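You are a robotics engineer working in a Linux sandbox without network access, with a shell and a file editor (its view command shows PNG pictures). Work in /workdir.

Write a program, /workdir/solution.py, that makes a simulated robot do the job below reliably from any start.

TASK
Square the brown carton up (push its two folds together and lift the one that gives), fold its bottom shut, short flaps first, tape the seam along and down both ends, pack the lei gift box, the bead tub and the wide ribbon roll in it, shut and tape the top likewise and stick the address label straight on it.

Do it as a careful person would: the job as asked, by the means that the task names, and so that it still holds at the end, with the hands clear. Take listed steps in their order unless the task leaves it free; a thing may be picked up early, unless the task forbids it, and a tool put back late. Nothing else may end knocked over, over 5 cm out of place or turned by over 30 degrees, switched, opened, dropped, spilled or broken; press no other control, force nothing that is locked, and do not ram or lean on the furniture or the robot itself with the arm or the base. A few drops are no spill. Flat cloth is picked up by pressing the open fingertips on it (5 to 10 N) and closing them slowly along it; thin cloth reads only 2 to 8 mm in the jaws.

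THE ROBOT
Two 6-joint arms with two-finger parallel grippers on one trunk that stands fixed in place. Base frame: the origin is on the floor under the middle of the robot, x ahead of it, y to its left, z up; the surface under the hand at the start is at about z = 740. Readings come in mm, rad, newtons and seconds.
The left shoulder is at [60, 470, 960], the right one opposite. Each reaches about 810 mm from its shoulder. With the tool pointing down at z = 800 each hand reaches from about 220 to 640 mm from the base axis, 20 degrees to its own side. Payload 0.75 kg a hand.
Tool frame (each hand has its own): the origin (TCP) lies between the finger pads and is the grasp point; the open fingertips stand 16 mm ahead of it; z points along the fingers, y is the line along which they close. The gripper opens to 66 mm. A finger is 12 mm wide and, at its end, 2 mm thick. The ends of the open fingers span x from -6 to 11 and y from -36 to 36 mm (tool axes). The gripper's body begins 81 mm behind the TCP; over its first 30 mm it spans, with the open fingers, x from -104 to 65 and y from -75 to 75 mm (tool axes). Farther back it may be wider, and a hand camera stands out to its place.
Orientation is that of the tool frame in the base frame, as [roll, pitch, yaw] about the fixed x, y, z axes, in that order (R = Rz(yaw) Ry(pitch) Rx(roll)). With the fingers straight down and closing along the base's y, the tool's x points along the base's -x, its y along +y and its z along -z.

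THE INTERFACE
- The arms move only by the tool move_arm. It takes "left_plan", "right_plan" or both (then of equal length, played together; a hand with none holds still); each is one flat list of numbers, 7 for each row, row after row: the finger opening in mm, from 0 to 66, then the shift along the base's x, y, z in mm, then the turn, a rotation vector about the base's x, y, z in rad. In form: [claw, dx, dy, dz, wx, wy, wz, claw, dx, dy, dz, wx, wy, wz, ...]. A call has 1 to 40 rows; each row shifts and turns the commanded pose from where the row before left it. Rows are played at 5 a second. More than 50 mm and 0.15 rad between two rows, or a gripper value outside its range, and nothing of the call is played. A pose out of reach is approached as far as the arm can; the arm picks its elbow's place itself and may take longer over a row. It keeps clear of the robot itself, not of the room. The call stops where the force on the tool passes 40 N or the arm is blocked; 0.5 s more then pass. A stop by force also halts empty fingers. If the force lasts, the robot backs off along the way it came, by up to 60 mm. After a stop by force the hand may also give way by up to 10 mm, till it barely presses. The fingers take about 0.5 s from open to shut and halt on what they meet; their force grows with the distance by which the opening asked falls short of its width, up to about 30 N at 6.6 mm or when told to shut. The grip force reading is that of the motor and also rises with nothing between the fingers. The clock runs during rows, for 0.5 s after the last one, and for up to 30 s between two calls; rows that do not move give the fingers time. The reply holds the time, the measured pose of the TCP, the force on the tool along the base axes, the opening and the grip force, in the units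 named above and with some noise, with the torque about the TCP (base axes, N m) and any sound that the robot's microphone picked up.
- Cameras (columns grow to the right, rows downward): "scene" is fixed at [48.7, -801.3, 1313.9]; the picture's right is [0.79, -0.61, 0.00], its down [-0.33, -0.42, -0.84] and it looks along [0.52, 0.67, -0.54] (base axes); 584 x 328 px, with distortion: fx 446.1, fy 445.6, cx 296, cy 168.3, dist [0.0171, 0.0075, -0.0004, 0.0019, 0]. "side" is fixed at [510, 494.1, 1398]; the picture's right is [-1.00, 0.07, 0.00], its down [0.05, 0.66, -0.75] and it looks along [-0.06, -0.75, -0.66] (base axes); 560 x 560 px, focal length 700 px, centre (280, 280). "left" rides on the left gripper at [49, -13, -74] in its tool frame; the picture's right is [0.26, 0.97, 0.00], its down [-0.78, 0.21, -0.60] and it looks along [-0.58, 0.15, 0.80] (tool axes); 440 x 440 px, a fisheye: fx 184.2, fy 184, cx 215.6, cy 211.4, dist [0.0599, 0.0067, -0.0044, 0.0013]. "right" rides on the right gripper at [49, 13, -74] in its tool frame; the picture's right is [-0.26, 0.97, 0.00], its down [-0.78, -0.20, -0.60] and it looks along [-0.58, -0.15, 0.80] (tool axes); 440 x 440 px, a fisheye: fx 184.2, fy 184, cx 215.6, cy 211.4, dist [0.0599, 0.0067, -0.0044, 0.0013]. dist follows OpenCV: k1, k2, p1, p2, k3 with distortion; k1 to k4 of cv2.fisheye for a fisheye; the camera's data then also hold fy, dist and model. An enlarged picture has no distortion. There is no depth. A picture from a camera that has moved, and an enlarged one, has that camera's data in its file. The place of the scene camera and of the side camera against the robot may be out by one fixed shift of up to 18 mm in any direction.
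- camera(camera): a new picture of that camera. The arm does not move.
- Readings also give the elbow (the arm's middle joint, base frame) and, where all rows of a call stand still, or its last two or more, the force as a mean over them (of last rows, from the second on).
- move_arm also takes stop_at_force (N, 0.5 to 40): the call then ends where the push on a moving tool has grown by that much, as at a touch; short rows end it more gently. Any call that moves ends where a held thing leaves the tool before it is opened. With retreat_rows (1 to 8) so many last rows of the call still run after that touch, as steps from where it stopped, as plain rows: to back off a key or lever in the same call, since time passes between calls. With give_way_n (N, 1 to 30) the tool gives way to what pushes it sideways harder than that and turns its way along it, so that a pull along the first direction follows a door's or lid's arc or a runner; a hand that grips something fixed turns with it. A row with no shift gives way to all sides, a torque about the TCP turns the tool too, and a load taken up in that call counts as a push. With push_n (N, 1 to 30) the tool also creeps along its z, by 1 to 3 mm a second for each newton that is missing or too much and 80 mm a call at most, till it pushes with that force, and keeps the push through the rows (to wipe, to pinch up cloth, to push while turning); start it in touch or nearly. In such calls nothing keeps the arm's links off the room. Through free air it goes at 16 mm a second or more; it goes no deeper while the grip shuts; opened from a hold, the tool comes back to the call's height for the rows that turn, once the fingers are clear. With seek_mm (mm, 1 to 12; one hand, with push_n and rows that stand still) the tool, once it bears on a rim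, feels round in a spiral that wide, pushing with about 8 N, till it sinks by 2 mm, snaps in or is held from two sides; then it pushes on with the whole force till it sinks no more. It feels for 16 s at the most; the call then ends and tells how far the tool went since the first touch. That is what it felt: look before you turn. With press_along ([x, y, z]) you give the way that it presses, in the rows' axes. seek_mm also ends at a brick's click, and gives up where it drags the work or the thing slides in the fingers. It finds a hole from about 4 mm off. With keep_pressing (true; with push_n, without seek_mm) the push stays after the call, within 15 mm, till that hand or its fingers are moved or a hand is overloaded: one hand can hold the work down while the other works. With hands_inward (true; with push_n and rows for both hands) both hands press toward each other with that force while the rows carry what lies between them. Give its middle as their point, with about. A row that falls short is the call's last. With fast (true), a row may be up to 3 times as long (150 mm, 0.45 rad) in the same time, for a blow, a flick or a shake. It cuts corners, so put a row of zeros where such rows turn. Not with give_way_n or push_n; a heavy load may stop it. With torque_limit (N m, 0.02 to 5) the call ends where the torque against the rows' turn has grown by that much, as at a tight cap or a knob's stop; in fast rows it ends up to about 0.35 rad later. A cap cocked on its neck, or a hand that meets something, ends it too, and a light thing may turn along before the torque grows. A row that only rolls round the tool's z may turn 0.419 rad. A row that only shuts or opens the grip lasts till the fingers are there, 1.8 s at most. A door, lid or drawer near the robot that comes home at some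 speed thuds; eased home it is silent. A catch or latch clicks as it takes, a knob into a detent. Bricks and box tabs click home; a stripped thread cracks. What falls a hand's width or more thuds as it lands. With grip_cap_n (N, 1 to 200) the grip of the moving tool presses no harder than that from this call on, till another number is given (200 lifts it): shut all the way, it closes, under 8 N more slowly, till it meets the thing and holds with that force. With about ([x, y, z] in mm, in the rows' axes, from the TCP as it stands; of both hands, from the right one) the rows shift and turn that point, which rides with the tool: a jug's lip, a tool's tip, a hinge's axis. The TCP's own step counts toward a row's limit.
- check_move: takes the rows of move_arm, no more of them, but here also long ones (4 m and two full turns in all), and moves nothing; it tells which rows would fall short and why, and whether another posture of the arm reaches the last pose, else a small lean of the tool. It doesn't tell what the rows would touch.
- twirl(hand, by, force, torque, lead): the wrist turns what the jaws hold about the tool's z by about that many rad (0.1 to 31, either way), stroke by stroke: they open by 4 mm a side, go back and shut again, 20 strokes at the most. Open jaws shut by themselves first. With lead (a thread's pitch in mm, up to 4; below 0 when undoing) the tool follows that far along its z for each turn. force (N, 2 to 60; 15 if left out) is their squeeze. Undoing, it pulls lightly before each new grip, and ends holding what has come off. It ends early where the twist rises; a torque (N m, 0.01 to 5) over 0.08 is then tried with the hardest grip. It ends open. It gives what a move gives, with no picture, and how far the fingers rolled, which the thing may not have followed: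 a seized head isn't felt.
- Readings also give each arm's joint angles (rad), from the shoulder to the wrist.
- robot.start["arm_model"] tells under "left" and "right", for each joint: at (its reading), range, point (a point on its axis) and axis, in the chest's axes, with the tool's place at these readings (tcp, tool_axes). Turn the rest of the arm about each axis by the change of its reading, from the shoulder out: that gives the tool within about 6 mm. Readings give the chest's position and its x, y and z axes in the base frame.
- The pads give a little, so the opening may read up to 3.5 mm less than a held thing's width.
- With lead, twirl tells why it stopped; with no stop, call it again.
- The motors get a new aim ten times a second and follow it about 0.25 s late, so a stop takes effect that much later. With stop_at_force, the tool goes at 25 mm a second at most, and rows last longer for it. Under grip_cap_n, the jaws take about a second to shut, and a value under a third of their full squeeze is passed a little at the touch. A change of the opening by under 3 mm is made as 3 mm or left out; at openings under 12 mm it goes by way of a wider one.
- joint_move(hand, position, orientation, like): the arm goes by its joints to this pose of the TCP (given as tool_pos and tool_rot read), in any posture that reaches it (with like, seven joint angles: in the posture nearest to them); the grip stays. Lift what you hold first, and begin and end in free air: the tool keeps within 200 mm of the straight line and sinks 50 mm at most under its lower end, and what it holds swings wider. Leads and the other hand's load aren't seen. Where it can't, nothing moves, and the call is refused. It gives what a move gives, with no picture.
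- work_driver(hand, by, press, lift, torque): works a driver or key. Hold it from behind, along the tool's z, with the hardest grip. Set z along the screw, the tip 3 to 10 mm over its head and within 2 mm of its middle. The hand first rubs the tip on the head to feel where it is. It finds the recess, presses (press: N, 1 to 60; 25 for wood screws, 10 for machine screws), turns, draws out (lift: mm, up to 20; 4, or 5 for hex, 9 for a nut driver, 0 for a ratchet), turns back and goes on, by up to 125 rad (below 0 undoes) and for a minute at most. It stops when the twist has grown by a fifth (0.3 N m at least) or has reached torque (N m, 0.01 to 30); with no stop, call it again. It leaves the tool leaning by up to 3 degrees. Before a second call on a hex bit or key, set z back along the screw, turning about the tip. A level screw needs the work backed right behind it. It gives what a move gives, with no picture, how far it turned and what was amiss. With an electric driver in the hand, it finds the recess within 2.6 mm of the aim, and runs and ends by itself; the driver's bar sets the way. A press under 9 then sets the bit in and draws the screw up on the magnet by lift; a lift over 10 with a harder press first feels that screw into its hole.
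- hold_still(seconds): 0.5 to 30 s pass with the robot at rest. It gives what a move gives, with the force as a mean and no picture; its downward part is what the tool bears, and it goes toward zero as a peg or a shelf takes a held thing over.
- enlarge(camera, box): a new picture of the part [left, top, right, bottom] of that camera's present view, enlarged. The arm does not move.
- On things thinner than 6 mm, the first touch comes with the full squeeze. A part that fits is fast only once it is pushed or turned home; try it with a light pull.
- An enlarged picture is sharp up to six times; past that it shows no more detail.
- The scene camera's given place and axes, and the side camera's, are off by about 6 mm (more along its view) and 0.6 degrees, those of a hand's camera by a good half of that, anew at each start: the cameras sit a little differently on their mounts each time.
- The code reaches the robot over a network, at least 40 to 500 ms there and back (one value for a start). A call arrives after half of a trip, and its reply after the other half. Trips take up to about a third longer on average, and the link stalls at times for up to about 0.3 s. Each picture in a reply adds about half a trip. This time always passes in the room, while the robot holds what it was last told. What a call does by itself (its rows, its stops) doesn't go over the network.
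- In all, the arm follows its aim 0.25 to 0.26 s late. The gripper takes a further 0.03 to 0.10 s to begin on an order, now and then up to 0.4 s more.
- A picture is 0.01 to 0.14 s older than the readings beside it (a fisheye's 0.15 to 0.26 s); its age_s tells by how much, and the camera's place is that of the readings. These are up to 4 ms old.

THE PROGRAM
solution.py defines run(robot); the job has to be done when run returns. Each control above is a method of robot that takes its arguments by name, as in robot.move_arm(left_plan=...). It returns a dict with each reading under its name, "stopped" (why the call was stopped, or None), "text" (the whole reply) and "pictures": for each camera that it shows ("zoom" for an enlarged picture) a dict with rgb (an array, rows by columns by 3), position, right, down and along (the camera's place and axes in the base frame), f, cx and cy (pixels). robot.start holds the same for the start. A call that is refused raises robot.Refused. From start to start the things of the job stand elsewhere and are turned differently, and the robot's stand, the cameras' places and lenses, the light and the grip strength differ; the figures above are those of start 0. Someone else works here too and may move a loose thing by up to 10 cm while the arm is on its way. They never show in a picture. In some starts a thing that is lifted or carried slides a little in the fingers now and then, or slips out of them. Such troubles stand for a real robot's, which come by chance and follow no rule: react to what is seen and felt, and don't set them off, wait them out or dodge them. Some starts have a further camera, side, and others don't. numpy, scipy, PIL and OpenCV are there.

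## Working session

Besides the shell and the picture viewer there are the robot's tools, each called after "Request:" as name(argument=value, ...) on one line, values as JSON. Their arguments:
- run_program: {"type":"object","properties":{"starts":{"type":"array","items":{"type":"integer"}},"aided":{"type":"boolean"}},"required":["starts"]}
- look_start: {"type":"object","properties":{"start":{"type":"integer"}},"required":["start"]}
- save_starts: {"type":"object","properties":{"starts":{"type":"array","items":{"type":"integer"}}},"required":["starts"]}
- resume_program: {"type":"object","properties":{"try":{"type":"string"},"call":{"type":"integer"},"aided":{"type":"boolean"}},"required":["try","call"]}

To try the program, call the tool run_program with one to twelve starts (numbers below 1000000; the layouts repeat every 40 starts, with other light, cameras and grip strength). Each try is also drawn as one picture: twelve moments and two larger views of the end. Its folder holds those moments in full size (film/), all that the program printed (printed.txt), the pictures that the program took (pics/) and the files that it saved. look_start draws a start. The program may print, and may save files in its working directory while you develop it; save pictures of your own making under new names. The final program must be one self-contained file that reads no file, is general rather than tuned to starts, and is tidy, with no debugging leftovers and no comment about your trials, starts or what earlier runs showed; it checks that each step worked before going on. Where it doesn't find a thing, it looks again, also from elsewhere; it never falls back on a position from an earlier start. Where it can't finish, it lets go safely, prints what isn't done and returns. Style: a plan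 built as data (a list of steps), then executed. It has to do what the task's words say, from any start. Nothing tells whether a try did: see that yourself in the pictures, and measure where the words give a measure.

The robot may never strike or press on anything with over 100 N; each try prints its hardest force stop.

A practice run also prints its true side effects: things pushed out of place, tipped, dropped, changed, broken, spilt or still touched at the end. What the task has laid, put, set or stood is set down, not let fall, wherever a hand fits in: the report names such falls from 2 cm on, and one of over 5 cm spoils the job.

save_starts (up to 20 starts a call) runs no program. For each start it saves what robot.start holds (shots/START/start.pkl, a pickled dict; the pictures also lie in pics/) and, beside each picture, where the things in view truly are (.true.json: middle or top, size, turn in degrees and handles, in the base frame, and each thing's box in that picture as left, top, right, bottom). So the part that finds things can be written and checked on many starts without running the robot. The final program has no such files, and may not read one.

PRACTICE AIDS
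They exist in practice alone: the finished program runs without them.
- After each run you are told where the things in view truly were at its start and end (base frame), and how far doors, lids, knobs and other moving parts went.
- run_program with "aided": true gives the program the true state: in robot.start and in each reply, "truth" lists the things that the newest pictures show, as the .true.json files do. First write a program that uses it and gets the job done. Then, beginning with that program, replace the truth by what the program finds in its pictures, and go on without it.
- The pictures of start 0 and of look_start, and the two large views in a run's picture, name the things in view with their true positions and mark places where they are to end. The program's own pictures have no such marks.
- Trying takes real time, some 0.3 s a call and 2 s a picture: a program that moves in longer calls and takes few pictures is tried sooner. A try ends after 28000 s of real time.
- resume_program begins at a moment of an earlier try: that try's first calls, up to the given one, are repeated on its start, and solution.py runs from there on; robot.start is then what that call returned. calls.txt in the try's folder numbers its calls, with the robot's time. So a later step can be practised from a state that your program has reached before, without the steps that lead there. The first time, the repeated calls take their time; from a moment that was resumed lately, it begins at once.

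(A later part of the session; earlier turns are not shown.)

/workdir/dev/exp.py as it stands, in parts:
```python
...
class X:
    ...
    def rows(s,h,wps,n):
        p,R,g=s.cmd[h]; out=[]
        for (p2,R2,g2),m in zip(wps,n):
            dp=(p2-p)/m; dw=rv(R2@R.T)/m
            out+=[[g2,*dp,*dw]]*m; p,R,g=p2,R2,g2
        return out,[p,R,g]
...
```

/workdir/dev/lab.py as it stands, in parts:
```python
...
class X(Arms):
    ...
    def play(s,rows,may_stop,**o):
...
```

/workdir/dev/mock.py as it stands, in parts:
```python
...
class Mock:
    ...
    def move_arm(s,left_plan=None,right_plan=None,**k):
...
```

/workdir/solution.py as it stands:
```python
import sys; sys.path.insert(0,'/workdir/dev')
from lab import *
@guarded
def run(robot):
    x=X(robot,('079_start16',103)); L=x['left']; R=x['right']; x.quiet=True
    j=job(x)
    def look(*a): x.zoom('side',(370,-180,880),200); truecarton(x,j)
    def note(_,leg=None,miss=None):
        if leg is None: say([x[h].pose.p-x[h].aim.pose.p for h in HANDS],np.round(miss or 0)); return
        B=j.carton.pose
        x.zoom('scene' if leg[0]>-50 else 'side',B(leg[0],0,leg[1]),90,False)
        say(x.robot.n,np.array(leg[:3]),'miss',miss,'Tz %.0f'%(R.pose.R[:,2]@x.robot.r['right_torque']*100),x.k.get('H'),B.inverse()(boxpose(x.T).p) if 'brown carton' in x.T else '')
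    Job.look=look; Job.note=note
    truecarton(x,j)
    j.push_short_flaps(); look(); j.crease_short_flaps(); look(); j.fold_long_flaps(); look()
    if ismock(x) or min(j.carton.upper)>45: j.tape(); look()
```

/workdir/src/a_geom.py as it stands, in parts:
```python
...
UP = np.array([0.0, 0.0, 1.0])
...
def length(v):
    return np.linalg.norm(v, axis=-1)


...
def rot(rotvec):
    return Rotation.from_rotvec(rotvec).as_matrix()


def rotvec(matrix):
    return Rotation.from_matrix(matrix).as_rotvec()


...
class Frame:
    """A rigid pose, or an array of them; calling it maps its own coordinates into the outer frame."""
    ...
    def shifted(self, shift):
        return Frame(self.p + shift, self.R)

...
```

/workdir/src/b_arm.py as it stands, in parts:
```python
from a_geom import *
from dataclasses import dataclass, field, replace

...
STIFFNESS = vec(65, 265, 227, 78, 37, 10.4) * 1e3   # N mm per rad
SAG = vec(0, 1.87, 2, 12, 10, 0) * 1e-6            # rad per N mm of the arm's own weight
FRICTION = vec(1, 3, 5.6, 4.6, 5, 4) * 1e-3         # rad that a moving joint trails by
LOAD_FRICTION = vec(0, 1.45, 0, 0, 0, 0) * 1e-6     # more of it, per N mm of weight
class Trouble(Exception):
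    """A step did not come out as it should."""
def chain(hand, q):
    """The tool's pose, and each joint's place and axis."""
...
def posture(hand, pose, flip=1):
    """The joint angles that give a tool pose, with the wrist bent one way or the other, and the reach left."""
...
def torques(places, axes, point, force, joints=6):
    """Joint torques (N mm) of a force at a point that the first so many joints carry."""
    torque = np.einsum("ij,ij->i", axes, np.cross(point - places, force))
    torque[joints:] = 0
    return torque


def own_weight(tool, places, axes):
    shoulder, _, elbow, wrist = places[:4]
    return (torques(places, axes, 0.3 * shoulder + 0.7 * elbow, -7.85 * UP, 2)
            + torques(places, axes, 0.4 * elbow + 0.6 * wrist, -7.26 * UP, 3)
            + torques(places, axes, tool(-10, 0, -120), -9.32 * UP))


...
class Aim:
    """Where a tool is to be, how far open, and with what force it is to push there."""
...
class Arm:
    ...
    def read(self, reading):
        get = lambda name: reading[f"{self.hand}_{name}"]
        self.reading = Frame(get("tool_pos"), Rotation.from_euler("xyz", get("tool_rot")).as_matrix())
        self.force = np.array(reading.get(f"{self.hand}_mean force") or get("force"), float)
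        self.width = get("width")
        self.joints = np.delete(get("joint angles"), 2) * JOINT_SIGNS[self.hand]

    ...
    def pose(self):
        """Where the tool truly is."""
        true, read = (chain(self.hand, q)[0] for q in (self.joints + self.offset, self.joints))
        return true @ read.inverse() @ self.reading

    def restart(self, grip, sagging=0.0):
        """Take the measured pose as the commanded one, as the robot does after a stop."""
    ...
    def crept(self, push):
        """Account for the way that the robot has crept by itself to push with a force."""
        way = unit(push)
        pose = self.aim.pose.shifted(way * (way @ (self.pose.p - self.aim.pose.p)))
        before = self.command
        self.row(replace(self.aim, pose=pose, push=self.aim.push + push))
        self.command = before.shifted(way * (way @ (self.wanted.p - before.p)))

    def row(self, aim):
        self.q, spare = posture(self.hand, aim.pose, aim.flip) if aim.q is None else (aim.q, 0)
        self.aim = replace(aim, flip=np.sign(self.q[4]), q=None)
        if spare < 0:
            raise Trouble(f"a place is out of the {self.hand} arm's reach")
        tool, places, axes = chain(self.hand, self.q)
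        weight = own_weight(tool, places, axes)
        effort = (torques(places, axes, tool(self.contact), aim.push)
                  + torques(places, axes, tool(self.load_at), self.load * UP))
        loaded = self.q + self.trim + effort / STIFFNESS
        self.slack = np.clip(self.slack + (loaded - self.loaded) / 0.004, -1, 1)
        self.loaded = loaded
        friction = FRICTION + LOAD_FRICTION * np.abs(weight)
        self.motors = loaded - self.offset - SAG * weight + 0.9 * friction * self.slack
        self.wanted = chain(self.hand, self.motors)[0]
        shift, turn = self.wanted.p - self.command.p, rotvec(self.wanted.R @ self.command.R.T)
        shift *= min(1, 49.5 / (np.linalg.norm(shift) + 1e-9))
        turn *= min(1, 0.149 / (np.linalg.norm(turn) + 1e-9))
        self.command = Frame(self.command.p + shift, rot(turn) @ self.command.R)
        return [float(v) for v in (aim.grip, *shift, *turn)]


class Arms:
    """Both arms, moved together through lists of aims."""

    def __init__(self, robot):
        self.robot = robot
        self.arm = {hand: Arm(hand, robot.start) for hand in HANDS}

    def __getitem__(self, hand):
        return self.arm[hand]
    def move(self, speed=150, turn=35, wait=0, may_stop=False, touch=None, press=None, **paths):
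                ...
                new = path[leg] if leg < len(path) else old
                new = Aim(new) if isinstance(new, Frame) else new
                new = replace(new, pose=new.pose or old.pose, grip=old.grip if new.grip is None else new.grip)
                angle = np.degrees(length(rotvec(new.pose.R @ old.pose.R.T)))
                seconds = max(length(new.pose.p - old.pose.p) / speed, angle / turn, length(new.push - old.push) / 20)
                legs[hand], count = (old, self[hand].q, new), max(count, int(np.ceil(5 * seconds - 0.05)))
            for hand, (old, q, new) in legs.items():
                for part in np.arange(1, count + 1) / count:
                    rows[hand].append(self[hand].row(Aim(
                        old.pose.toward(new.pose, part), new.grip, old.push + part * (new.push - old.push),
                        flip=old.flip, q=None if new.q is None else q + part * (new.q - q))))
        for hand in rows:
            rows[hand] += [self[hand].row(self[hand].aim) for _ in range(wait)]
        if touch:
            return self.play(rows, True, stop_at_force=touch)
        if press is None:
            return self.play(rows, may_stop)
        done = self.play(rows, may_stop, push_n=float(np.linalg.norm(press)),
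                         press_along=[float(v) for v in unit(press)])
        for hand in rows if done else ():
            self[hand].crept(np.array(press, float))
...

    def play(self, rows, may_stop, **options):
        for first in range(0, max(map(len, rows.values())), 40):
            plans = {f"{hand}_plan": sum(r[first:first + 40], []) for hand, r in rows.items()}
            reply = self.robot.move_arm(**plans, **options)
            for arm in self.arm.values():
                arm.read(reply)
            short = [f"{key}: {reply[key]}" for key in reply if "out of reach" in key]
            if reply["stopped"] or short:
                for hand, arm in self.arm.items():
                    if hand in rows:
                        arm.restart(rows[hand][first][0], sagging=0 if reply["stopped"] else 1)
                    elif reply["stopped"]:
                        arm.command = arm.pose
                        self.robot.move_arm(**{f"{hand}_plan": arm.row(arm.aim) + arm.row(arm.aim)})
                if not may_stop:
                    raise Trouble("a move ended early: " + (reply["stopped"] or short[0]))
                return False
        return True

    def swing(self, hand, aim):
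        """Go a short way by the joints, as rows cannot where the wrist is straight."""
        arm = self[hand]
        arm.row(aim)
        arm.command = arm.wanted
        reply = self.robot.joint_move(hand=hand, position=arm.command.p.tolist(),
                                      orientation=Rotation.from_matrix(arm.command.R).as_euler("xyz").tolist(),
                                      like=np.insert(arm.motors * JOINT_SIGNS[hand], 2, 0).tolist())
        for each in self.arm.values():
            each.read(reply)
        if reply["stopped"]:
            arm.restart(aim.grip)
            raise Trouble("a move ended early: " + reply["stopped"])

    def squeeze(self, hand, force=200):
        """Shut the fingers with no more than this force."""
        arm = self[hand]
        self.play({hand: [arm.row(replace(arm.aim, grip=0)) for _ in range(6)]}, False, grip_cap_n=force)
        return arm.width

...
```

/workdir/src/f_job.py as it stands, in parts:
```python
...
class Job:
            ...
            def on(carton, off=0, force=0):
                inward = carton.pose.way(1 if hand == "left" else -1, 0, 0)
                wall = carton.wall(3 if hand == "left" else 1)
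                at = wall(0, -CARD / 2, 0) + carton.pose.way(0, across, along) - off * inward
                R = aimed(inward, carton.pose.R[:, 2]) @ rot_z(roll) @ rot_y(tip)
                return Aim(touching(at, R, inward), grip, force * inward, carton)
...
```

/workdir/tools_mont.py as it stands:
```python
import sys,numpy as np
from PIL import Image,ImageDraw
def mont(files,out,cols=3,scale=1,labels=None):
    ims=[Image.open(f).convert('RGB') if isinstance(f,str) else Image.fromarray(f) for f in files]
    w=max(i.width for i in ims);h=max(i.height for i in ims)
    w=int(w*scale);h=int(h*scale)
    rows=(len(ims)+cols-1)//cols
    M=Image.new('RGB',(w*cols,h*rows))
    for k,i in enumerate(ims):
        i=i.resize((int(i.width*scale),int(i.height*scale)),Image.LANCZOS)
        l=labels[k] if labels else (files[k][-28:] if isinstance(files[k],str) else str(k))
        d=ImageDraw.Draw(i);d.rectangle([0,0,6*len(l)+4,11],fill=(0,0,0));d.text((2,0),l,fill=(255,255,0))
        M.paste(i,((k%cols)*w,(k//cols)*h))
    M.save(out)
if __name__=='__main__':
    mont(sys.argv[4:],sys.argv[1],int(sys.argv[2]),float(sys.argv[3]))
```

```bash
cd /workdir; ./last.sh 6 0.42; cat dev/lab.py; cat dev/mock.py; cat last.sh
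```

```text
runs/093_start16
  carton [ 379.7 -204.1  866. ] -55.0 [0.0, 1.4, -1.1, 0.4]
choose push_short_flaps left [ 0.  0.  0. 86. 72.  0.] -1 [115.8   6.3  28.2   6.2] 0.0s
choose push_short_flaps right [ 0.  0.  0. 86. 64.  0.] 1 [80.3 83.1  2.  11.9] 0.0s
109 TRUTH Bl=53.2 Br=48.5 wl=87.4 wr=87.4 carton[314, -249, 866] y-54 t90
  carton [ 376. -204.  866.] -54.0 [0.0, 48.5, -1.1, 53.2]
choose crease_short_flaps left [ 24. -90.] 1 [21.3 41.2 19.4  5. ] 0.0s
choose crease_short_flaps right [ 24. -90.] 1 [117.9  56.3  18.9   5. ] 0.0s
TROUBLE a move ended early: stopped in row 16 (left hand): the held thing left the tool; the commanded pose is now the
118 TRUTH Bl=151 Br=153 wl=88.6 wr=88.6 carton[313, -249, 866] y-54 t90
ENDED a move ended early: stopped in row 16 (left hand): the held thing left the tool; the commanded pose 
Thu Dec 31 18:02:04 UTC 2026
"""experiment harness around the real motion layer"""
import sys,pickle,builtins,warnings; sys.path.insert(0,'/workdir/src'); warnings.simplefilter('ignore')
from f_job import *
from PIL import Image
np.set_printoptions(precision=1,suppress=True,linewidth=200)
V=vec
def print(*a):
    with open('log.txt','a') as f: builtins.print(*a,file=f)
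class Spy:
    def __init__(s,robot,n=0): s.rb=robot; s.start=robot.start; s.n=n; s.Refused=robot.Refused; s.T={}; s.r=robot.start
    def __getattr__(s,name):
        if name.startswith('__'): raise AttributeError(name)
        def f(**k):
            r=getattr(s.rb,name)(**k); s.n+=1
            if 'truth' in r and r.get('pictures'): s.T={t['name']:t for t in r['truth']}
            if 'left_tool_pos' in r: s.r=r
            for key in r:
                if 'sound' in key: print(s.n,key,r[key])
            return r
        return f
def tipat(p,R,off=(0,0,16)): return Frame(np.asarray(p,float)-R@np.asarray(off,float),R)
def proj(c,P):
    Q=np.asarray(P,float)-c['position']; x=Q@c['right']; y=Q@c['down']; z=Q@c['along']
    if c.get('model')=='fisheye':
        r=np.hypot(x,y)+1e-9; t=np.arctan2(r,z); k=c['dist']; d=t*(1+k[0]*t**2+k[1]*t**4+k[2]*t**6+k[3]*t**8)/r; x,y=x*d,y*d
    else: x,y=x/z,y/z
    return np.stack([c['cx']+c['f']*x,c['cy']+c.get('fy',c['f'])*y],-1)
def short(T):
    a=' '.join(sorted(''.join(w[0] for w in n.split()[2:][::-1]).replace('fb','B',1).replace('ft','T',1)+'=%.3g'%t['now'] for n,t in T.items() if 'now' in t and (abs(t['now'])>1.5) and 'back wall' not in n))
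    return a+' '+' '.join(f"{n[-6:]}{[int(v) for v in T[n]['centre']]} y{T[n]['yaw']:.0f} t{T[n]['tilt']}" for n in ('brown carton',) if n in T)
class X(Arms):
    def __init__(s,robot,frm=None):
        s.k={}; s.quiet=False
        if frm:
            d=pickle.load(open(f'/workdir/runs/{frm[0]}/st_{frm[1]}.pkl','rb')); s.robot=Spy(robot,frm[1]); s.arm=d['arm']; s.k=d['k']; s.robot.r=d['r']; s.robot.T=d['T']
        else: Arms.__init__(s,Spy(robot))
        for c,p in robot.start.get('pictures',{}).items():
            if c in('side','scene'): s.k.setdefault(c,{k:v for k,v in p.items() if k!='rgb'})
    def cal(s,st):
        y=pickle.load(open(f'/workdir/tmp/cal{st}_off.pkl','rb'))
        for i,h in enumerate(HANDS):
            a=s[h]; a.offset=y[27*i:27*i+6]/1000; a.restart(a.width,0.6)
    @property
    def T(s): return s.robot.T
    def ang(s,n): return np.nan if type(s.robot.rb).__name__=='Mock' else s.T.get('brown carton '+n,{}).get('now',np.nan)
    def play(s,rows,may_stop,**o):
        if ismock(s): s.robot.rb.ideal={h:chain(h,s[h].q-s[h].offset)[0] for h in rows}
        try: return Arms.play(s,rows,may_stop,**o)
        except Trouble as e: print('TROUBLE',str(e)[:110]); s.pic('side',truth=True); s.pic('scene'); raise
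        finally:
            for h in rows:
                a=s[h]
                with open('track.pkl','ab') as f: pickle.dump((h,a.q,a.slack,a.trim,a.aim.push,a.pose.p,a.pose.R,a.force),f)
                if not s.quiet: print(f"{s.robot.n} t{s.robot.r['time']:.0f} {h[0]} tip{a.pose(0,0,16)} e{a.pose.p-a.aim.pose.p} F{a.force} w{a.width}")
    def mark(s):
        if hasattr(s,'job'): s.k.update(job={k:v for k,v in s.job.__dict__.items() if k not in('arms','room','eyes','note')},carton=s.job.room.carton,things=s.job.room.things)
        pickle.dump(dict(arm=s.arm,cmd={h:[a.command.p,a.command.R] for h,a in s.arm.items()},r={k:v for k,v in s.robot.r.items() if k!='pictures'},k=s.k,T=s.T),open(f'st_{s.robot.n}.pkl','wb'))
    def pic(s,cam,box=None,truth=False):
        r=s.robot.enlarge(camera=cam,box=box) if box else s.robot.camera(camera=cam)
        p=list(r['pictures'].values())[0]; n=s.robot.n
        pickle.dump(dict(cam=cam,pic={k:v for k,v in p.items() if k!='rgb'},T=s.T,r={k:v for k,v in s.robot.r.items() if k!='pictures'}),open(f'pic_{n}.pkl','wb'))
        Image.fromarray(p['rgb']).save(f'p{n:03d}_{cam}.png'); s.mark()
        if truth: print(n,'TRUTH',short(s.T))
        return p
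    def zoom(s,cam,P,half,truth=True):
        c=s.k.get(cam) or s.robot.camera(camera=cam)['pictures'][cam]
        u,v=proj(c,P); h=c['f']*half/np.linalg.norm(np.asarray(P)-c['position']); w=h*(584/328 if cam=='scene' else 1)
        W,H={'scene':(584,328),'side':(560,560)}.get(cam,(440,440)); u=np.clip(u,w,W-w); v=np.clip(v,h,H-h)
        return s.pic(cam,[max(0,int(u-w)),max(0,int(v-h)),min(W,int(u+w)),min(H,int(v+h))],truth=truth)
def guarded(f):
    def run(robot):
        try: f(robot)
        except Trouble as e:
            print('ENDED',str(e)[:100])
            if type(robot).__name__=='Mock': raise
    return run

def lying(c,yaw,angle):
    k=Carton(Frame((0,0,0),rot_z(yaw)@rot_x(90)),angle); k.pose=k.pose.shifted(V(c[0],c[1],741.6)-k.wall(0).p); return k
def tblocks(T,edge=250):
    return PLATFORM+[Block(Frame((edge+400,0,720)),(800,2000,40))]+[Block(Frame(t['centre'],rot_z(t['yaw'])),t['size']) for n,t in T.items() if n in('order tray','label feeder','lei gift box','bead tub','wide ribbon roll','address label')]
def corner(R,toward,w=0): return max([(a,b,16) for a in(-3,7) for b in(-2-w/2,2+w/2)],key=lambda k:R@k@np.asarray(toward,float))
import os
GR=V(-43,-17,-4); RO=V(141.5,-50.5,-1)
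def boxpose(T,z=None):
    t=T['brown carton']; R=rot_z(t['yaw']); p=V(*t['centre'])+R@V(0,76.6,0)
    return Frame(p,R)
def gpose(x,h='right'):
    g=x.T['red tape gun']; c=V(*g['centre']); d=V(*g['handles'][0])-c; R=x[h].pose.R
    G=Rotation.align_vectors([unit(d),-R[:,1]],[unit([-94.5,-17,0]),[0,1,0]],weights=[10,1])[0].as_matrix()
    tw=np.arange(-12,12,.25); Gs=G@rot_x(tw); k=np.argmin((np.degrees(np.arccos(Gs[:,2,2]))-g['tilt'])**2+((tw-x.k.get('tw',0))/x.k.get('tws',9))**2); G=Gs[k]; x.k.update(tw=tw[k],tws=2)
    F=Frame(c,G); H=x[h].pose.inverse()@F
    x.k['H']='tw%.0f %s'%(tw[k],H(RO).round())
    return F
def gunat(box,p,ln):
    """gun frame with the roller centre at box point p, moving toward box -x, handle leaning forward by ln"""
    R=box.R@rot_y(-ln)@np.array([[0,1,0],[0,0,-1],[-1,0,0.]])
    return Frame(box(p)-R@RO,R)
def ismock(x): return type(x.robot.rb).__name__=='Mock'

_choose=Room.choose
def choose(self,hand,path,options,*a,**k):
    import time; t=time.time()
    try: o=_choose(self,hand,path,options,*a,**k); return o
    except Trouble: o=None; raise
    finally: say('choose',sys._getframe(1).f_code.co_name,hand,self.chosen,o and o[0].flip,self.margins,'%.1fs'%(time.time()-t))
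Room.choose=choose
def say(*a):
    print(*a)
    if os.getcwd()=='/tmp/mock': builtins.print(*a)
def job(x,st=16):
    sys.path.insert(0,'/workdir/dev'); from lay import things
    room=Room(x); T=things(st)
    if st==16: T.update(pickle.load(open('/workdir/runs/044_start16/pic_4.pkl','rb'))['T'])
    room.things['stuff']=tblocks(T)[4:]
    j=Job(x,room,TrueEyes(x)); j.__dict__.update(x.k.get('job',{})); room.carton=x.k.get('carton'); x.job=j
    if 'things' in x.k: room.things=x.k['things']
    return j
def truecarton(x,j,end='bottom'):
    if ismock(x): return
    T=x.T; up=list(j.carton.upper); P=boxpose(T); names=('front','right','back','left')
    if end=='top':
        t=T['brown carton']; P=Frame(V(*t['centre'])-rot_z(t['yaw'])@V(0,76.6,0),rot_z(t['yaw'])); names=('back','right','front','left')
    for i,n in enumerate(names):
        a=x.ang(f'{n} {end} flap')
        if a==a: up[i]=a
    j.room.carton=replace(j.carton,pose=P,upper=tuple(up)); say('  carton',P.p,P.yaw,up)

class TrueEyes:
    def __init__(s,x): s.x=x
    def find_gun(s):
        x=s.x
        if ismock(x): return x.k['gun']
        for cam in ('right','scene','side'):
            x.robot.camera(camera=cam); t=x.T.get('red tape gun')
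            if t: say('gun',t['centre'],t['yaw']); return Frame(t['centre'],rot_z(t['yaw']))
        return x.k['gun']
    def gun_in_hand(s,old):
        x=s.x
        if ismock(x): return old
        x.robot.camera(camera='right'); return x['right'].pose.inverse()@gpose(x)
"""dry run of solution.py on a kinematic stand-in: catches code errors, reach and joint limits"""
import warnings; warnings.simplefilter("ignore")
import sys,os,pickle,glob,runpy,re
sys.path[:0]=['/workdir/dev','/workdir/src']
from kin import *
src=open('/workdir/solution.py').read()
class Mock:
    class Refused(Exception): pass
    def __init__(s):
        m=re.search(r"X\(robot,\('(\w+)',(\d+)\)",src); st=sys.argv[1] if len(sys.argv)>1 else '37'
        s.start=pickle.load(open(f'/workdir/shots/{st}/start.pkl','rb')); s.pics=s.start['pictures']; s.r=dict(s.start); s.n=0
        s.T={}
        for f in sorted(glob.glob('/workdir/runs/018_start37/pic_*.pkl')): s.T.update(pickle.load(open(f,'rb'))['T'])
        s.cmd={h:[V(*s.r[h+'_tool_pos']),Rot.from_euler('xyz',s.r[h+'_tool_rot']).as_matrix()] for h in SH}
        if m:
            d=pickle.load(open(f'/workdir/runs/{m[1]}/st_{m[2]}.pkl','rb')); s.r={k:v for k,v in d['r'].items() if 'out of reach' not in k}; s.cmd={h:list(d['cmd'][h][:2]) for h in SH}; s.n=int(m[2])
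            for f in sorted(glob.glob(f'/workdir/runs/{m[1]}/pic_*.pkl'),key=lambda f:int(f.split('_')[-1][:-4])):
                if int(f.split('_')[-1][:-4])<=s.n: s.T.update(pickle.load(open(f,'rb'))['T'])
        s.q={h:q6(h,s.r[h+'_joint angles']) for h in SH}
    def move_arm(s,left_plan=None,right_plan=None,**k):
        s.n+=1
        for h,pl in (('left',left_plan),('right',right_plan)):
            if pl is None: continue
            bad=set()
            for row in np.reshape(pl,(-1,7)):
                assert np.linalg.norm(row[1:4])<=50 and np.linalg.norm(row[4:])<=0.15 or k.get('fast')
                c=s.cmd[h]; c[0]=c[0]+row[1:4]; c[1]=Rv(row[4:])@c[1]
                C=[q for q in (ik(h,*c,f) for f in (0,1)) if q is not None]
                if not C: bad.add('reach'); continue
                q=min(C,key=lambda q:np.abs(q-s.q[h]).sum())
                if np.abs(q-s.q[h]).max()>0.6: bad.add('jump')
                if ((q<LIM[:,0])|(q>LIM[:,1])).any(): bad.add('limit%s'%np.where((q<LIM[:,0])|(q>LIM[:,1]))[0])
                if abs(q[4])<0.15: bad.add('sing')
                s.q[h]=q
            if bad and s.__dict__.setdefault('w',[]).append(1) is None and len(s.w)<7: print('call',s.n,h,bad,np.round(deg(s.q[h])))
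            if h in getattr(s,'ideal',{}): c=[s.ideal[h].p,s.ideal[h].R]
            s.r[h+'_tool_pos']=list(c[0]); s.r[h+'_tool_rot']=list(Rot.from_matrix(c[1]).as_euler('xyz')); s.r[h+'_joint angles']=q7(h,s.q[h]); s.r[h+'_width']=row[0]
        s.r['stopped']=None
        for h in SH: s.r[h+'_mean force']=[0,0,0]
        return dict(s.r)
    def joint_move(s,hand,position,orientation,like):
        s.n+=1; h=hand; s.cmd[h]=[V(*position),Rot.from_euler('xyz',orientation).as_matrix()]; s.q[h]=q6(h,like)
        s.r[h+'_tool_pos']=position; s.r[h+'_tool_rot']=orientation; s.r[h+'_joint angles']=like; s.r['stopped']=None; return dict(s.r)
    def check_move(s,**k): s.n+=1; return dict(text="ok")
    def hold_still(s,**k): s.n+=1; return dict(s.r)
    def camera(s,camera): s.n+=1; return dict(pictures={camera:s.pics[camera]},truth=list(s.T.values()))
    def enlarge(s,camera,box): s.n+=1; return dict(pictures={'zoom':s.pics[camera]},truth=list(s.T.values()))
os.makedirs('/tmp/mock',exist_ok=True); os.chdir('/tmp/mock')
runpy.run_path('/workdir/solution.py')['run'](Mock()); print('mock ok')
#!/bin/bash
# last.sh [cols scale] : print last run's output, montage of own pictures
d=$(ls -d runs/* | sort -V | tail -1); echo $d; cat $d/log.txt | cut -c1-260
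python3 tools_mont.py tmp/m.png ${1:-3} ${2:-1} $d/p[0-9]*.png; date
```

```bash
cd /workdir; python3 - <<'E'
import re
s=open('src/b_arm.py').read()
old=s[s.index("    def row(self, aim):"):s.index("class Arms:")]
new='''    def order(self, aim):
        """The opening and the pose to command for an aim."""
        self.q, spare = posture(self.hand, aim.pose, aim.flip) if aim.q is None else (aim.q, 0)
        self.aim = replace(aim, flip=np.sign(self.q[4]), q=None)
        if spare < 0:
            raise Trouble(f"a place is out of the {self.hand} arm's reach")
        tool, places, axes = chain(self.hand, self.q)
        weight = own_weight(tool, places, axes)
        effort = (torques(places, axes, tool(self.contact), aim.push)
                  + torques(places, axes, tool(self.load_at), self.load * UP))
        loaded = self.q + self.trim + effort / STIFFNESS
        self.slack = np.clip(self.slack + (loaded - self.loaded) / 0.004, -1, 1)
        self.loaded = loaded
        friction = FRICTION + LOAD_FRICTION * np.abs(weight)
        self.motors = loaded - self.offset - SAG * weight + 0.9 * friction * self.slack
        self.wanted = chain(self.hand, self.motors)[0]
        return aim.grip, self.wanted

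    def row(self, grip, pose):
        shift, turn = pose.p - self.command.p, rotvec(pose.R @ self.command.R.T)
        shift *= min(1, 49.5 / (length(shift) + 1e-9))
        turn *= min(1, 0.149 / (length(turn) + 1e-9))
        self.command = Frame(self.command.p + shift, rot(turn) @ self.command.R)
        return [float(v) for v in (grip, *shift, *turn)]


'''
s=s.replace(old,new)
s=s.replace("self.row(replace(self.aim, pose=pose, push=self.aim.push + push))","self.order(replace(self.aim, pose=pose, push=self.aim.push + push))")
s=s.replace("""        before = self.command
        self.order(""","""        self.order(""").replace("self.command = before.shifted(way * (way @ (self.wanted.p - before.p)))","self.command = self.command.shifted(way * (way @ (self.wanted.p - self.command.p)))")
s=s.replace("rows[hand].append(self[hand].row(Aim(","rows[hand].append(self[hand].order(Aim(")
s=s.replace("rows[hand] += [self[hand].row(self[hand].aim) for _ in range(wait)]","rows[hand] += rows[hand][-1:] * wait")
old=s[s.index("    def play(self"):s.index("    def swing(self")]
new='''    def play(self, orders, may_stop=False, **options):
        """Send orders as rows. An empty hand that has only brushed past something goes on."""
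        while any(orders.values()):
            reply = self.robot.move_arm(**options, **{
                f"{hand}_plan": [v for order in some[:40] for v in self[hand].row(*order)]
                for hand, some in orders.items()})
            why = reply["stopped"] or "".join(f"{key}: {reply[key]}" for key in reply if "out of reach" in key)
            brushed = re.search(r"row (\\d+) \\((\\w+) hand\\): the held thing left", why)
            brushed = brushed and not self[brushed[2]].holds and int(brushed[1])
            for hand, arm in self.arm.items():
                arm.read(reply)
                if reply["stopped"]:
                    arm.command = arm.reading
                if why and not brushed and hand in orders:
                    arm.restart(orders[hand][0][0], sagging=0 if reply["stopped"] else 1)
                elif reply["stopped"] and hand not in orders:
                    self.robot.move_arm(**{f"{hand}_plan": arm.row(*arm.order(arm.aim)) + arm.row(*arm.order(arm.aim))})
            if why and not brushed:
                if may_stop:
                    return False
                raise Trouble("a move ended early: " + why)
            orders = {hand: some[min(brushed, len(some) - 1) if brushed else 40:] for hand, some in orders.items()}
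        return True

'''
s=s.replace(old,new)
s=s.replace("""        arm.row(aim)
        arm.command = arm.wanted
""","""        arm.command = arm.order(aim)[1]
""")
s=s.replace("self.play({hand: [arm.row(replace(arm.aim, grip=0)) for _ in range(6)]}, False, grip_cap_n=force)","self.play({hand: [arm.order(replace(arm.aim, grip=0))] * 6}, grip_cap_n=force)")
s=s.replace("from dataclasses import","import re\nfrom dataclasses import")
open('src/b_arm.py','w').write(s)
s=open('dev/lab.py').read()
s=s.replace("def play(s,rows,may_stop,**o):","def play(s,rows,may_stop=False,**o):")
open('dev/lab.py','w').write(s)
E
grep -n "\.row(" src/*.py dev/lab.py; python3 dev/mock.py 16 | tail -30
```

```text
src/b_arm.py:192:                f"{hand}_plan": [v for order in some[:40] for v in self[hand].row(*order)]
src/b_arm.py:204:                    self.robot.move_arm(**{f"{hand}_plan": arm.row(*arm.order(arm.aim)) + arm.row(*arm.order(arm.aim))})
[array([1.1, 0.6, 1.7]), array([ 0.2, -0.1, -0.1])] [21. 55.]
[array([0.5, 0.2, 1.3]), array([ 0.2, -0.1, -0.1])] [47. 56.]
[array([0.1, 0. , 0.6]), array([ 0.2, -0.1, -0.1])] [74. 51.]
[array([0.1, 0. , 0. ]), array([ 0.2, -0.1, -0.1])] [91. 50.]
[array([-1.4, -0.7, -0.1]), array([ 0.1, -0.1, -0.1])] 0
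choose fold_long_flaps right [-40.   0.   0.  70.  60.   0.] 1 [369.5  10.8  14.1  11.1] 0.1s
[array([-1.4, -0.7, -0.2]), array([0.1, 0. , 0.1])] 0
choose gun_grasp right [0.] 1 [133.6  28.6  11.8  38. ] 0.0s
choose press_top left [-80.   0.   0.  40.   0.] 1 [32.3 23.4 26.6 21.7] 0.1s
140 [139.2  18.5 -58. ] miss [-0.5 -0.3 -0.2] Tz -1 None [-3.6 -3.9 -0.5]
142 [125.2  18.5 -58. ] miss [ 0.2 -0.3 -0.8] Tz -1 None [-3.6 -3.9 -0.5]
144 [125.2  46.5 -58. ] miss [ 0.1 -0.2 -0.3] Tz -1 None [-3.6 -3.9 -0.5]
146 [126.2  72.5 -50. ] miss [-0.2  0.1  0.6] Tz -0 None [-3.6 -3.9 -0.5]
148 [ 99.2  72.5 -36. ] miss [0.2 0.1 0.1] Tz 2 None [-3.6 -3.9 -0.5]
150 [70.  64.5 -5. ] miss [0.5 0.2 0.2] Tz 4 None [-3.6 -3.9 -0.5]
152 [30.  64.5 -5. ] miss [0.2 0.1 0.2] Tz 4 None [-3.6 -3.9 -0.5]
choose press_top left [-80.  58. -45.  40. 200.] 1 [13.  47.2 17.1  9.9] 0.7s
157 [-20.   64.5   5. ] miss [0.1 0.1 0.4] Tz 5 None [-3.6 -3.9 -0.5]
159 [-70.   64.5  15. ] miss [-0.  -0.   0.4] Tz 5 None [-3.6 -3.9 -0.5]
161 [-109.2   64.5   30. ] miss [-0.  -0.1  0.4] Tz 5 None [-3.6 -3.9 -0.5]
163 [-134.2   66.5   68. ] miss [-0.2  0.1  0.1] Tz 3 None [-3.6 -3.9 -0.5]
165 [-134.2   40.5   70. ] miss [-0.   0.1  0.2] Tz 3 None [-3.6 -3.9 -0.5]
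167 [-125.2   39.5   70. ] miss [-0.9  0.6  0.3] Tz 3 None [-3.6 -3.9 -0.5]
169 [-125.2   -3.5   66. ] miss [-0.9  0.2  0.1] Tz 3 None [-3.6 -3.9 -0.5]
171 [-128.2   -5.5   55. ] miss [-0.2 -0.6 -0.3] Tz 4 None [-3.6 -3.9 -0.5]
173 [-128.2   -7.5   42. ] miss [-0.1 -0.2 -0. ] Tz 5 None [-3.6 -3.9 -0.5]
175 [-130.2   -9.5   32. ] miss [-0.  -0.1  0. ] Tz 5 None [-3.6 -3.9 -0.5]
177 [-137.2  -13.5   32. ] miss [0.1 0.  0.1] Tz 5 None [-3.6 -3.9 -0.5]
179 [-160.2   -7.5   45. ] miss [-0.1  0.1 -0.1] Tz 4 None [-3.6 -3.9 -0.5]
mock ok
```

Request:
resume_program(try="079_start16", call=103, aided=true)

```text
start 16: the program ran to its end; ended at 448 s after 77 calls; force stops 0; side effects: order carton back bottom is still touched; order carton front bottom is still touched; order gun is still touched; picture: runs/094_start16/film.png
truly, at the start (base frame, mm): brown carton middle [479.0, -87.0, 742.0], turned -92.0 degrees; lei gift box middle [495.0, 193.0, 763.0], turned -97.0 degrees; brown carton inside top [434.0, -86.0, 818.0], turned -92.0 degrees; bead tub middle [427.0, 246.0, 767.0], turned -99.0 degrees; wide ribbon roll middle [414.0, 165.0, 764.0], turned -109.0 degrees; address label middle [626.0, 151.0, 815.0], turned -99.0 degrees; order tray middle [455.0, 199.0, 746.0], turned -99.0 degrees; brown carton front bottom flap middle [390.0, -84.0, 742.0], turned to 0.0 degrees (shut 90.0, open 0.0); brown carton back bottom flap middle [386.0, -234.0, 751.0], turned to 0.0 degrees (shut 90.0, open 0.0); brown carton left bottom flap middle [395.0, -49.0, 748.0], turned to 0.0 degrees (shut 90.0, open 0.0); brown carton right bottom flap middle [388.0, -269.0, 744.0], turned to -0.0 degrees (shut 90.0, open 0.0); brown carton back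 wall middle [474.0, -237.0, 751.0], turned to 178.0 degrees (shut 90.0, open 0.0); brown carton left wall middle [480.0, -52.0, 748.0], turned to 2.0 degrees (shut 90.0, open 0.0); brown carton right wall middle [473.0, -272.0, 744.0], turned to 2.0 degrees (shut 90.0, open 0.0); label feeder middle [651.0, 146.0, 777.0], turned -99.0 degrees; brown carton left top flap middle [565.0, -54.0, 748.0], turned to 0.0 degrees (shut 90.0, open 0.0)
truly, at the end (base frame, mm): brown carton middle [301.0, -250.0, 867.0], turned -54.0 degrees; lei gift box middle [495.0, 193.0, 763.0], turned -97.0 degrees; brown carton inside top [361.0, -204.0, 914.0], turned -54.0 degrees; bead tub middle [427.0, 246.0, 767.0], turned -99.0 degrees; wide ribbon roll middle [414.0, 165.0, 764.0], turned -109.0 degrees; address label middle [626.0, 151.0, 815.0], turned -99.0 degrees; brown carton left bottom flap middle [319.0, -147.0, 912.0], turned to 90.7 degrees (shut 90.0, open 0.0); brown carton left wall middle [300.0, -117.0, 864.0], turned to 87.5 degrees (shut 90.0, open 0.0); red tape gun middle [444.0, -312.0, 1066.0], turned -83.0 degrees; brown carton front bottom flap middle [330.0, -226.0, 919.0], turned to 90.3 degrees (shut 90.0, open 0.0); brown carton back bottom flap middle [396.0, -186.0, 921.0], turned to 90.4 degrees (shut 90.0, open 0.0); brown carton back wall middle [429.0, -165.0, 871.0], turned to 92.5 degrees (shut 90.0, open 0.0); brown carton left top flap middle [304.0, -119.0, 779.0], turned to -0.0 degrees (shut 90.0, open 0.0); brown carton right bottom flap middle [407.0, -265.0, 917.0], turned to 93.0 degrees (shut 90.0, open 0.0); brown carton front top flap middle [307.0, -251.0, 779.0], turned to 2.6 degrees (shut 90.0, open 0.0); brown carton back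 top flap middle [434.0, -167.0, 783.0], turned to -0.6 degrees (shut 90.0, open 0.0)
truly, parts that move: brown carton front bottom flap turns from 90 (shut) to 0 (open) degrees: 0 at the start, -0.2 to 90.4 on the way, 90.3 at the end; brown carton back bottom flap turns from 90 (shut) to 0 (open) degrees: 0 at the start, -1.1 to 90.4 on the way, 90.4 at the end; brown carton left bottom flap turns from 90 (shut) to 0 (open) degrees: 0 at the start, 0 to 149.1 on the way, 90.7 at the end; brown carton right bottom flap turns from 90 (shut) to 0 (open) degrees: -0 at the start, -0 to 155.2 on the way, 93 at the end; brown carton back wall turns from 90 (shut) to 0 (open) degrees: 178 at the start, 90.8 to 178 on the way, 92.5 at the end; brown carton left wall turns from 90 (shut) to 0 (open) degrees: 2 at the start, 2 to 89.2 on the way, 87.5 at the end; brown carton right wall turns from 90 (shut) to 0 (open) degrees: 2 at the start, 2 to 89.2 on the way, 87.5 at the end; brown carton left top flap turns from 90 (shut) to 0 (open) degrees: 0 at the start, 0 to 0 on the way, -0 at the end
```

```bash
cd /workdir; ./last.sh 6 0.42
```

```text
runs/094_start16
  carton [ 379.7 -204.1  866. ] -55.0 [0.0, 1.4, -1.1, 0.4]
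choose push_short_flaps left [ 0.  0.  0. 86. 72.  0.] -1 [115.8   6.3  28.2   6.2] 0.0s
choose push_short_flaps right [ 0.  0.  0. 86. 64.  0.] 1 [80.3 83.1  2.  11.9] 0.0s
109 TRUTH Bl=53 Br=48.5 wl=87.4 wr=87.4 carton[315, -250, 866] y-53 t90
  carton [ 376.2 -203.9  866. ] -53.0 [-0.0, 48.5, -1.1, 53.0]
choose crease_short_flaps left [ 24. -90.] 1 [20.5 41.6 19.2  5. ] 0.0s
choose crease_short_flaps right [ 24. -90.] 1 [114.5  56.9  19.5   5. ] 0.0s
119 TRUTH Bl=149 Br=155 wl=89.2 wr=89.2 carton[314, -251, 867] y-54 t90
  carton [ 376. -206.  867.] -54.0 [-0.2, 155.2, -1.1, 149.1]
121 TRUTH Bl=89.4 Br=93.2 wl=89 wr=89 carton[315, -252, 866] y-54 t90
  carton [ 377. -207.  866.] -54.0 [-0.2, 93.2, -1.1, 89.4]
choose fold_long_flaps right [-45.   0.   0.  30.   0.   0.] 1 [329.4  12.6  33.9   6.7] 0.0s
choose fold_long_flaps left [-45.  45.  75.  60.  40. 220.] 1 [24.7 22.3 17.6 13. ] 0.2s
[array([8.2, 7.3, 0.7]), array([-2.7,  1.9, -0.6])] [12. 52.]
[array([20.5, 14.4,  0.9]), array([-3. ,  1.8, -0.8])] [15. 46.]
[array([13.2, 13.1, -2.1]), array([-3.2,  1.9, -0.9])] [24. 45.]
[array([18.4, 13.2,  2.1]), array([-3.2,  1.8, -1. ])] [27. 44.]
[array([12.4, 11.7, -0.5]), array([-3.4,  1.7, -1.2])] [35. 44.]
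[array([13.7, 11.5,  3.3]), array([-3.3,  1.8, -1.2])] [40. 43.]
[array([7.7, 9.4, 1.2]), array([-3.4,  1.9, -1.1])] [57. 43.]
[array([7.2, 6.8, 2.7]), array([-3. ,  2.3, -0.8])] [75. 41.]
[array([7. , 6.9, 1.9]), array([-2.8,  2.4, -0.6])] [86. 40.]
[array([ 3.5, 10.4,  0.3]), array([-2.9,  1.6, -0.9])] 0
choose fold_long_flaps right [-40.   0.   0.  30.  30.   0.] 1 [268.7  14.   37.7  14.8] 0.1s
[array([ 1.5, 10.6,  0.7]), array([0.2, 2.5, 4.1])] 0
141 TRUTH Bb=53.2 Bf=52.2 Bl=89.3 Br=93 wl=87.4 wr=87.4 carton[314, -254, 866] y-52 t90
  carton [ 374.4 -206.8  866. ] -52.0 [52.2, 93.0, 53.2, 89.3]
choose gun_grasp right [0.] 1 [133.6  28.6  11.8  38. ] 0.0s
choose press_top left [-80.   0.   0.  40. 180.] 1 [33.7 24.8 14.3 18.1] 0.1s
161 [139.2  18.5 -58. ] miss [3.8 7.  4.1] Tz -17 tw-0 [138.  32. 143.] [-5.4 -2.1  2. ]
164 [125.2  18.5 -58. ] miss [ 3.8  2.7 -9.5] Tz -47 tw-1 [138.  31. 142.] [-7.9 -5.2  2. ]
167 [125.2  46.5 -58. ] miss [ 5.9  2.6 -0.2] Tz -55 tw-0 [139.  29. 144.] [-8.7 -4.6  2. ]
170 [126.2  72.5 -50. ] miss [-2.2 -6.7 -2.6] Tz -19 tw-0 [138.  30. 142.] [-8.7 -4.6  2. ]
173 [ 99.2  72.5 -36. ] miss [-12.1  -4.5   0.6] Tz -20 tw-0 [137.  30. 143.] [-7.4 -4.6  2. ]
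176 [70.  64.5 -5. ] miss [-45.6   7.   -1. ] Tz -73 tw-0 [138.  18. 142.] [-6.7 -3.9  2. ]
TROUBLE a move ended early: stopped in row 8 (right hand): the arm was blocked; the commanded pose is now the measured
179 TRUTH Bb=90.4 Bf=90.3 Bl=90.7 Br=93 Tf=2.6 wl=87.5 carton[301, -250, 867] y-54 t89
ENDED a move ended early: stopped in row 8 (right hand): the arm was blocked; the commanded pose is now th
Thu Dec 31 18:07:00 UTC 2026
```

```bash
cd /workdir; d=runs/094_start16; python3 tools_mont.py tmp/m.png 3 1 $d/p16[47]*.png $d/p17[036]*.png $d/p179*.png $d/p180*.png
```

```text
(no output)
```

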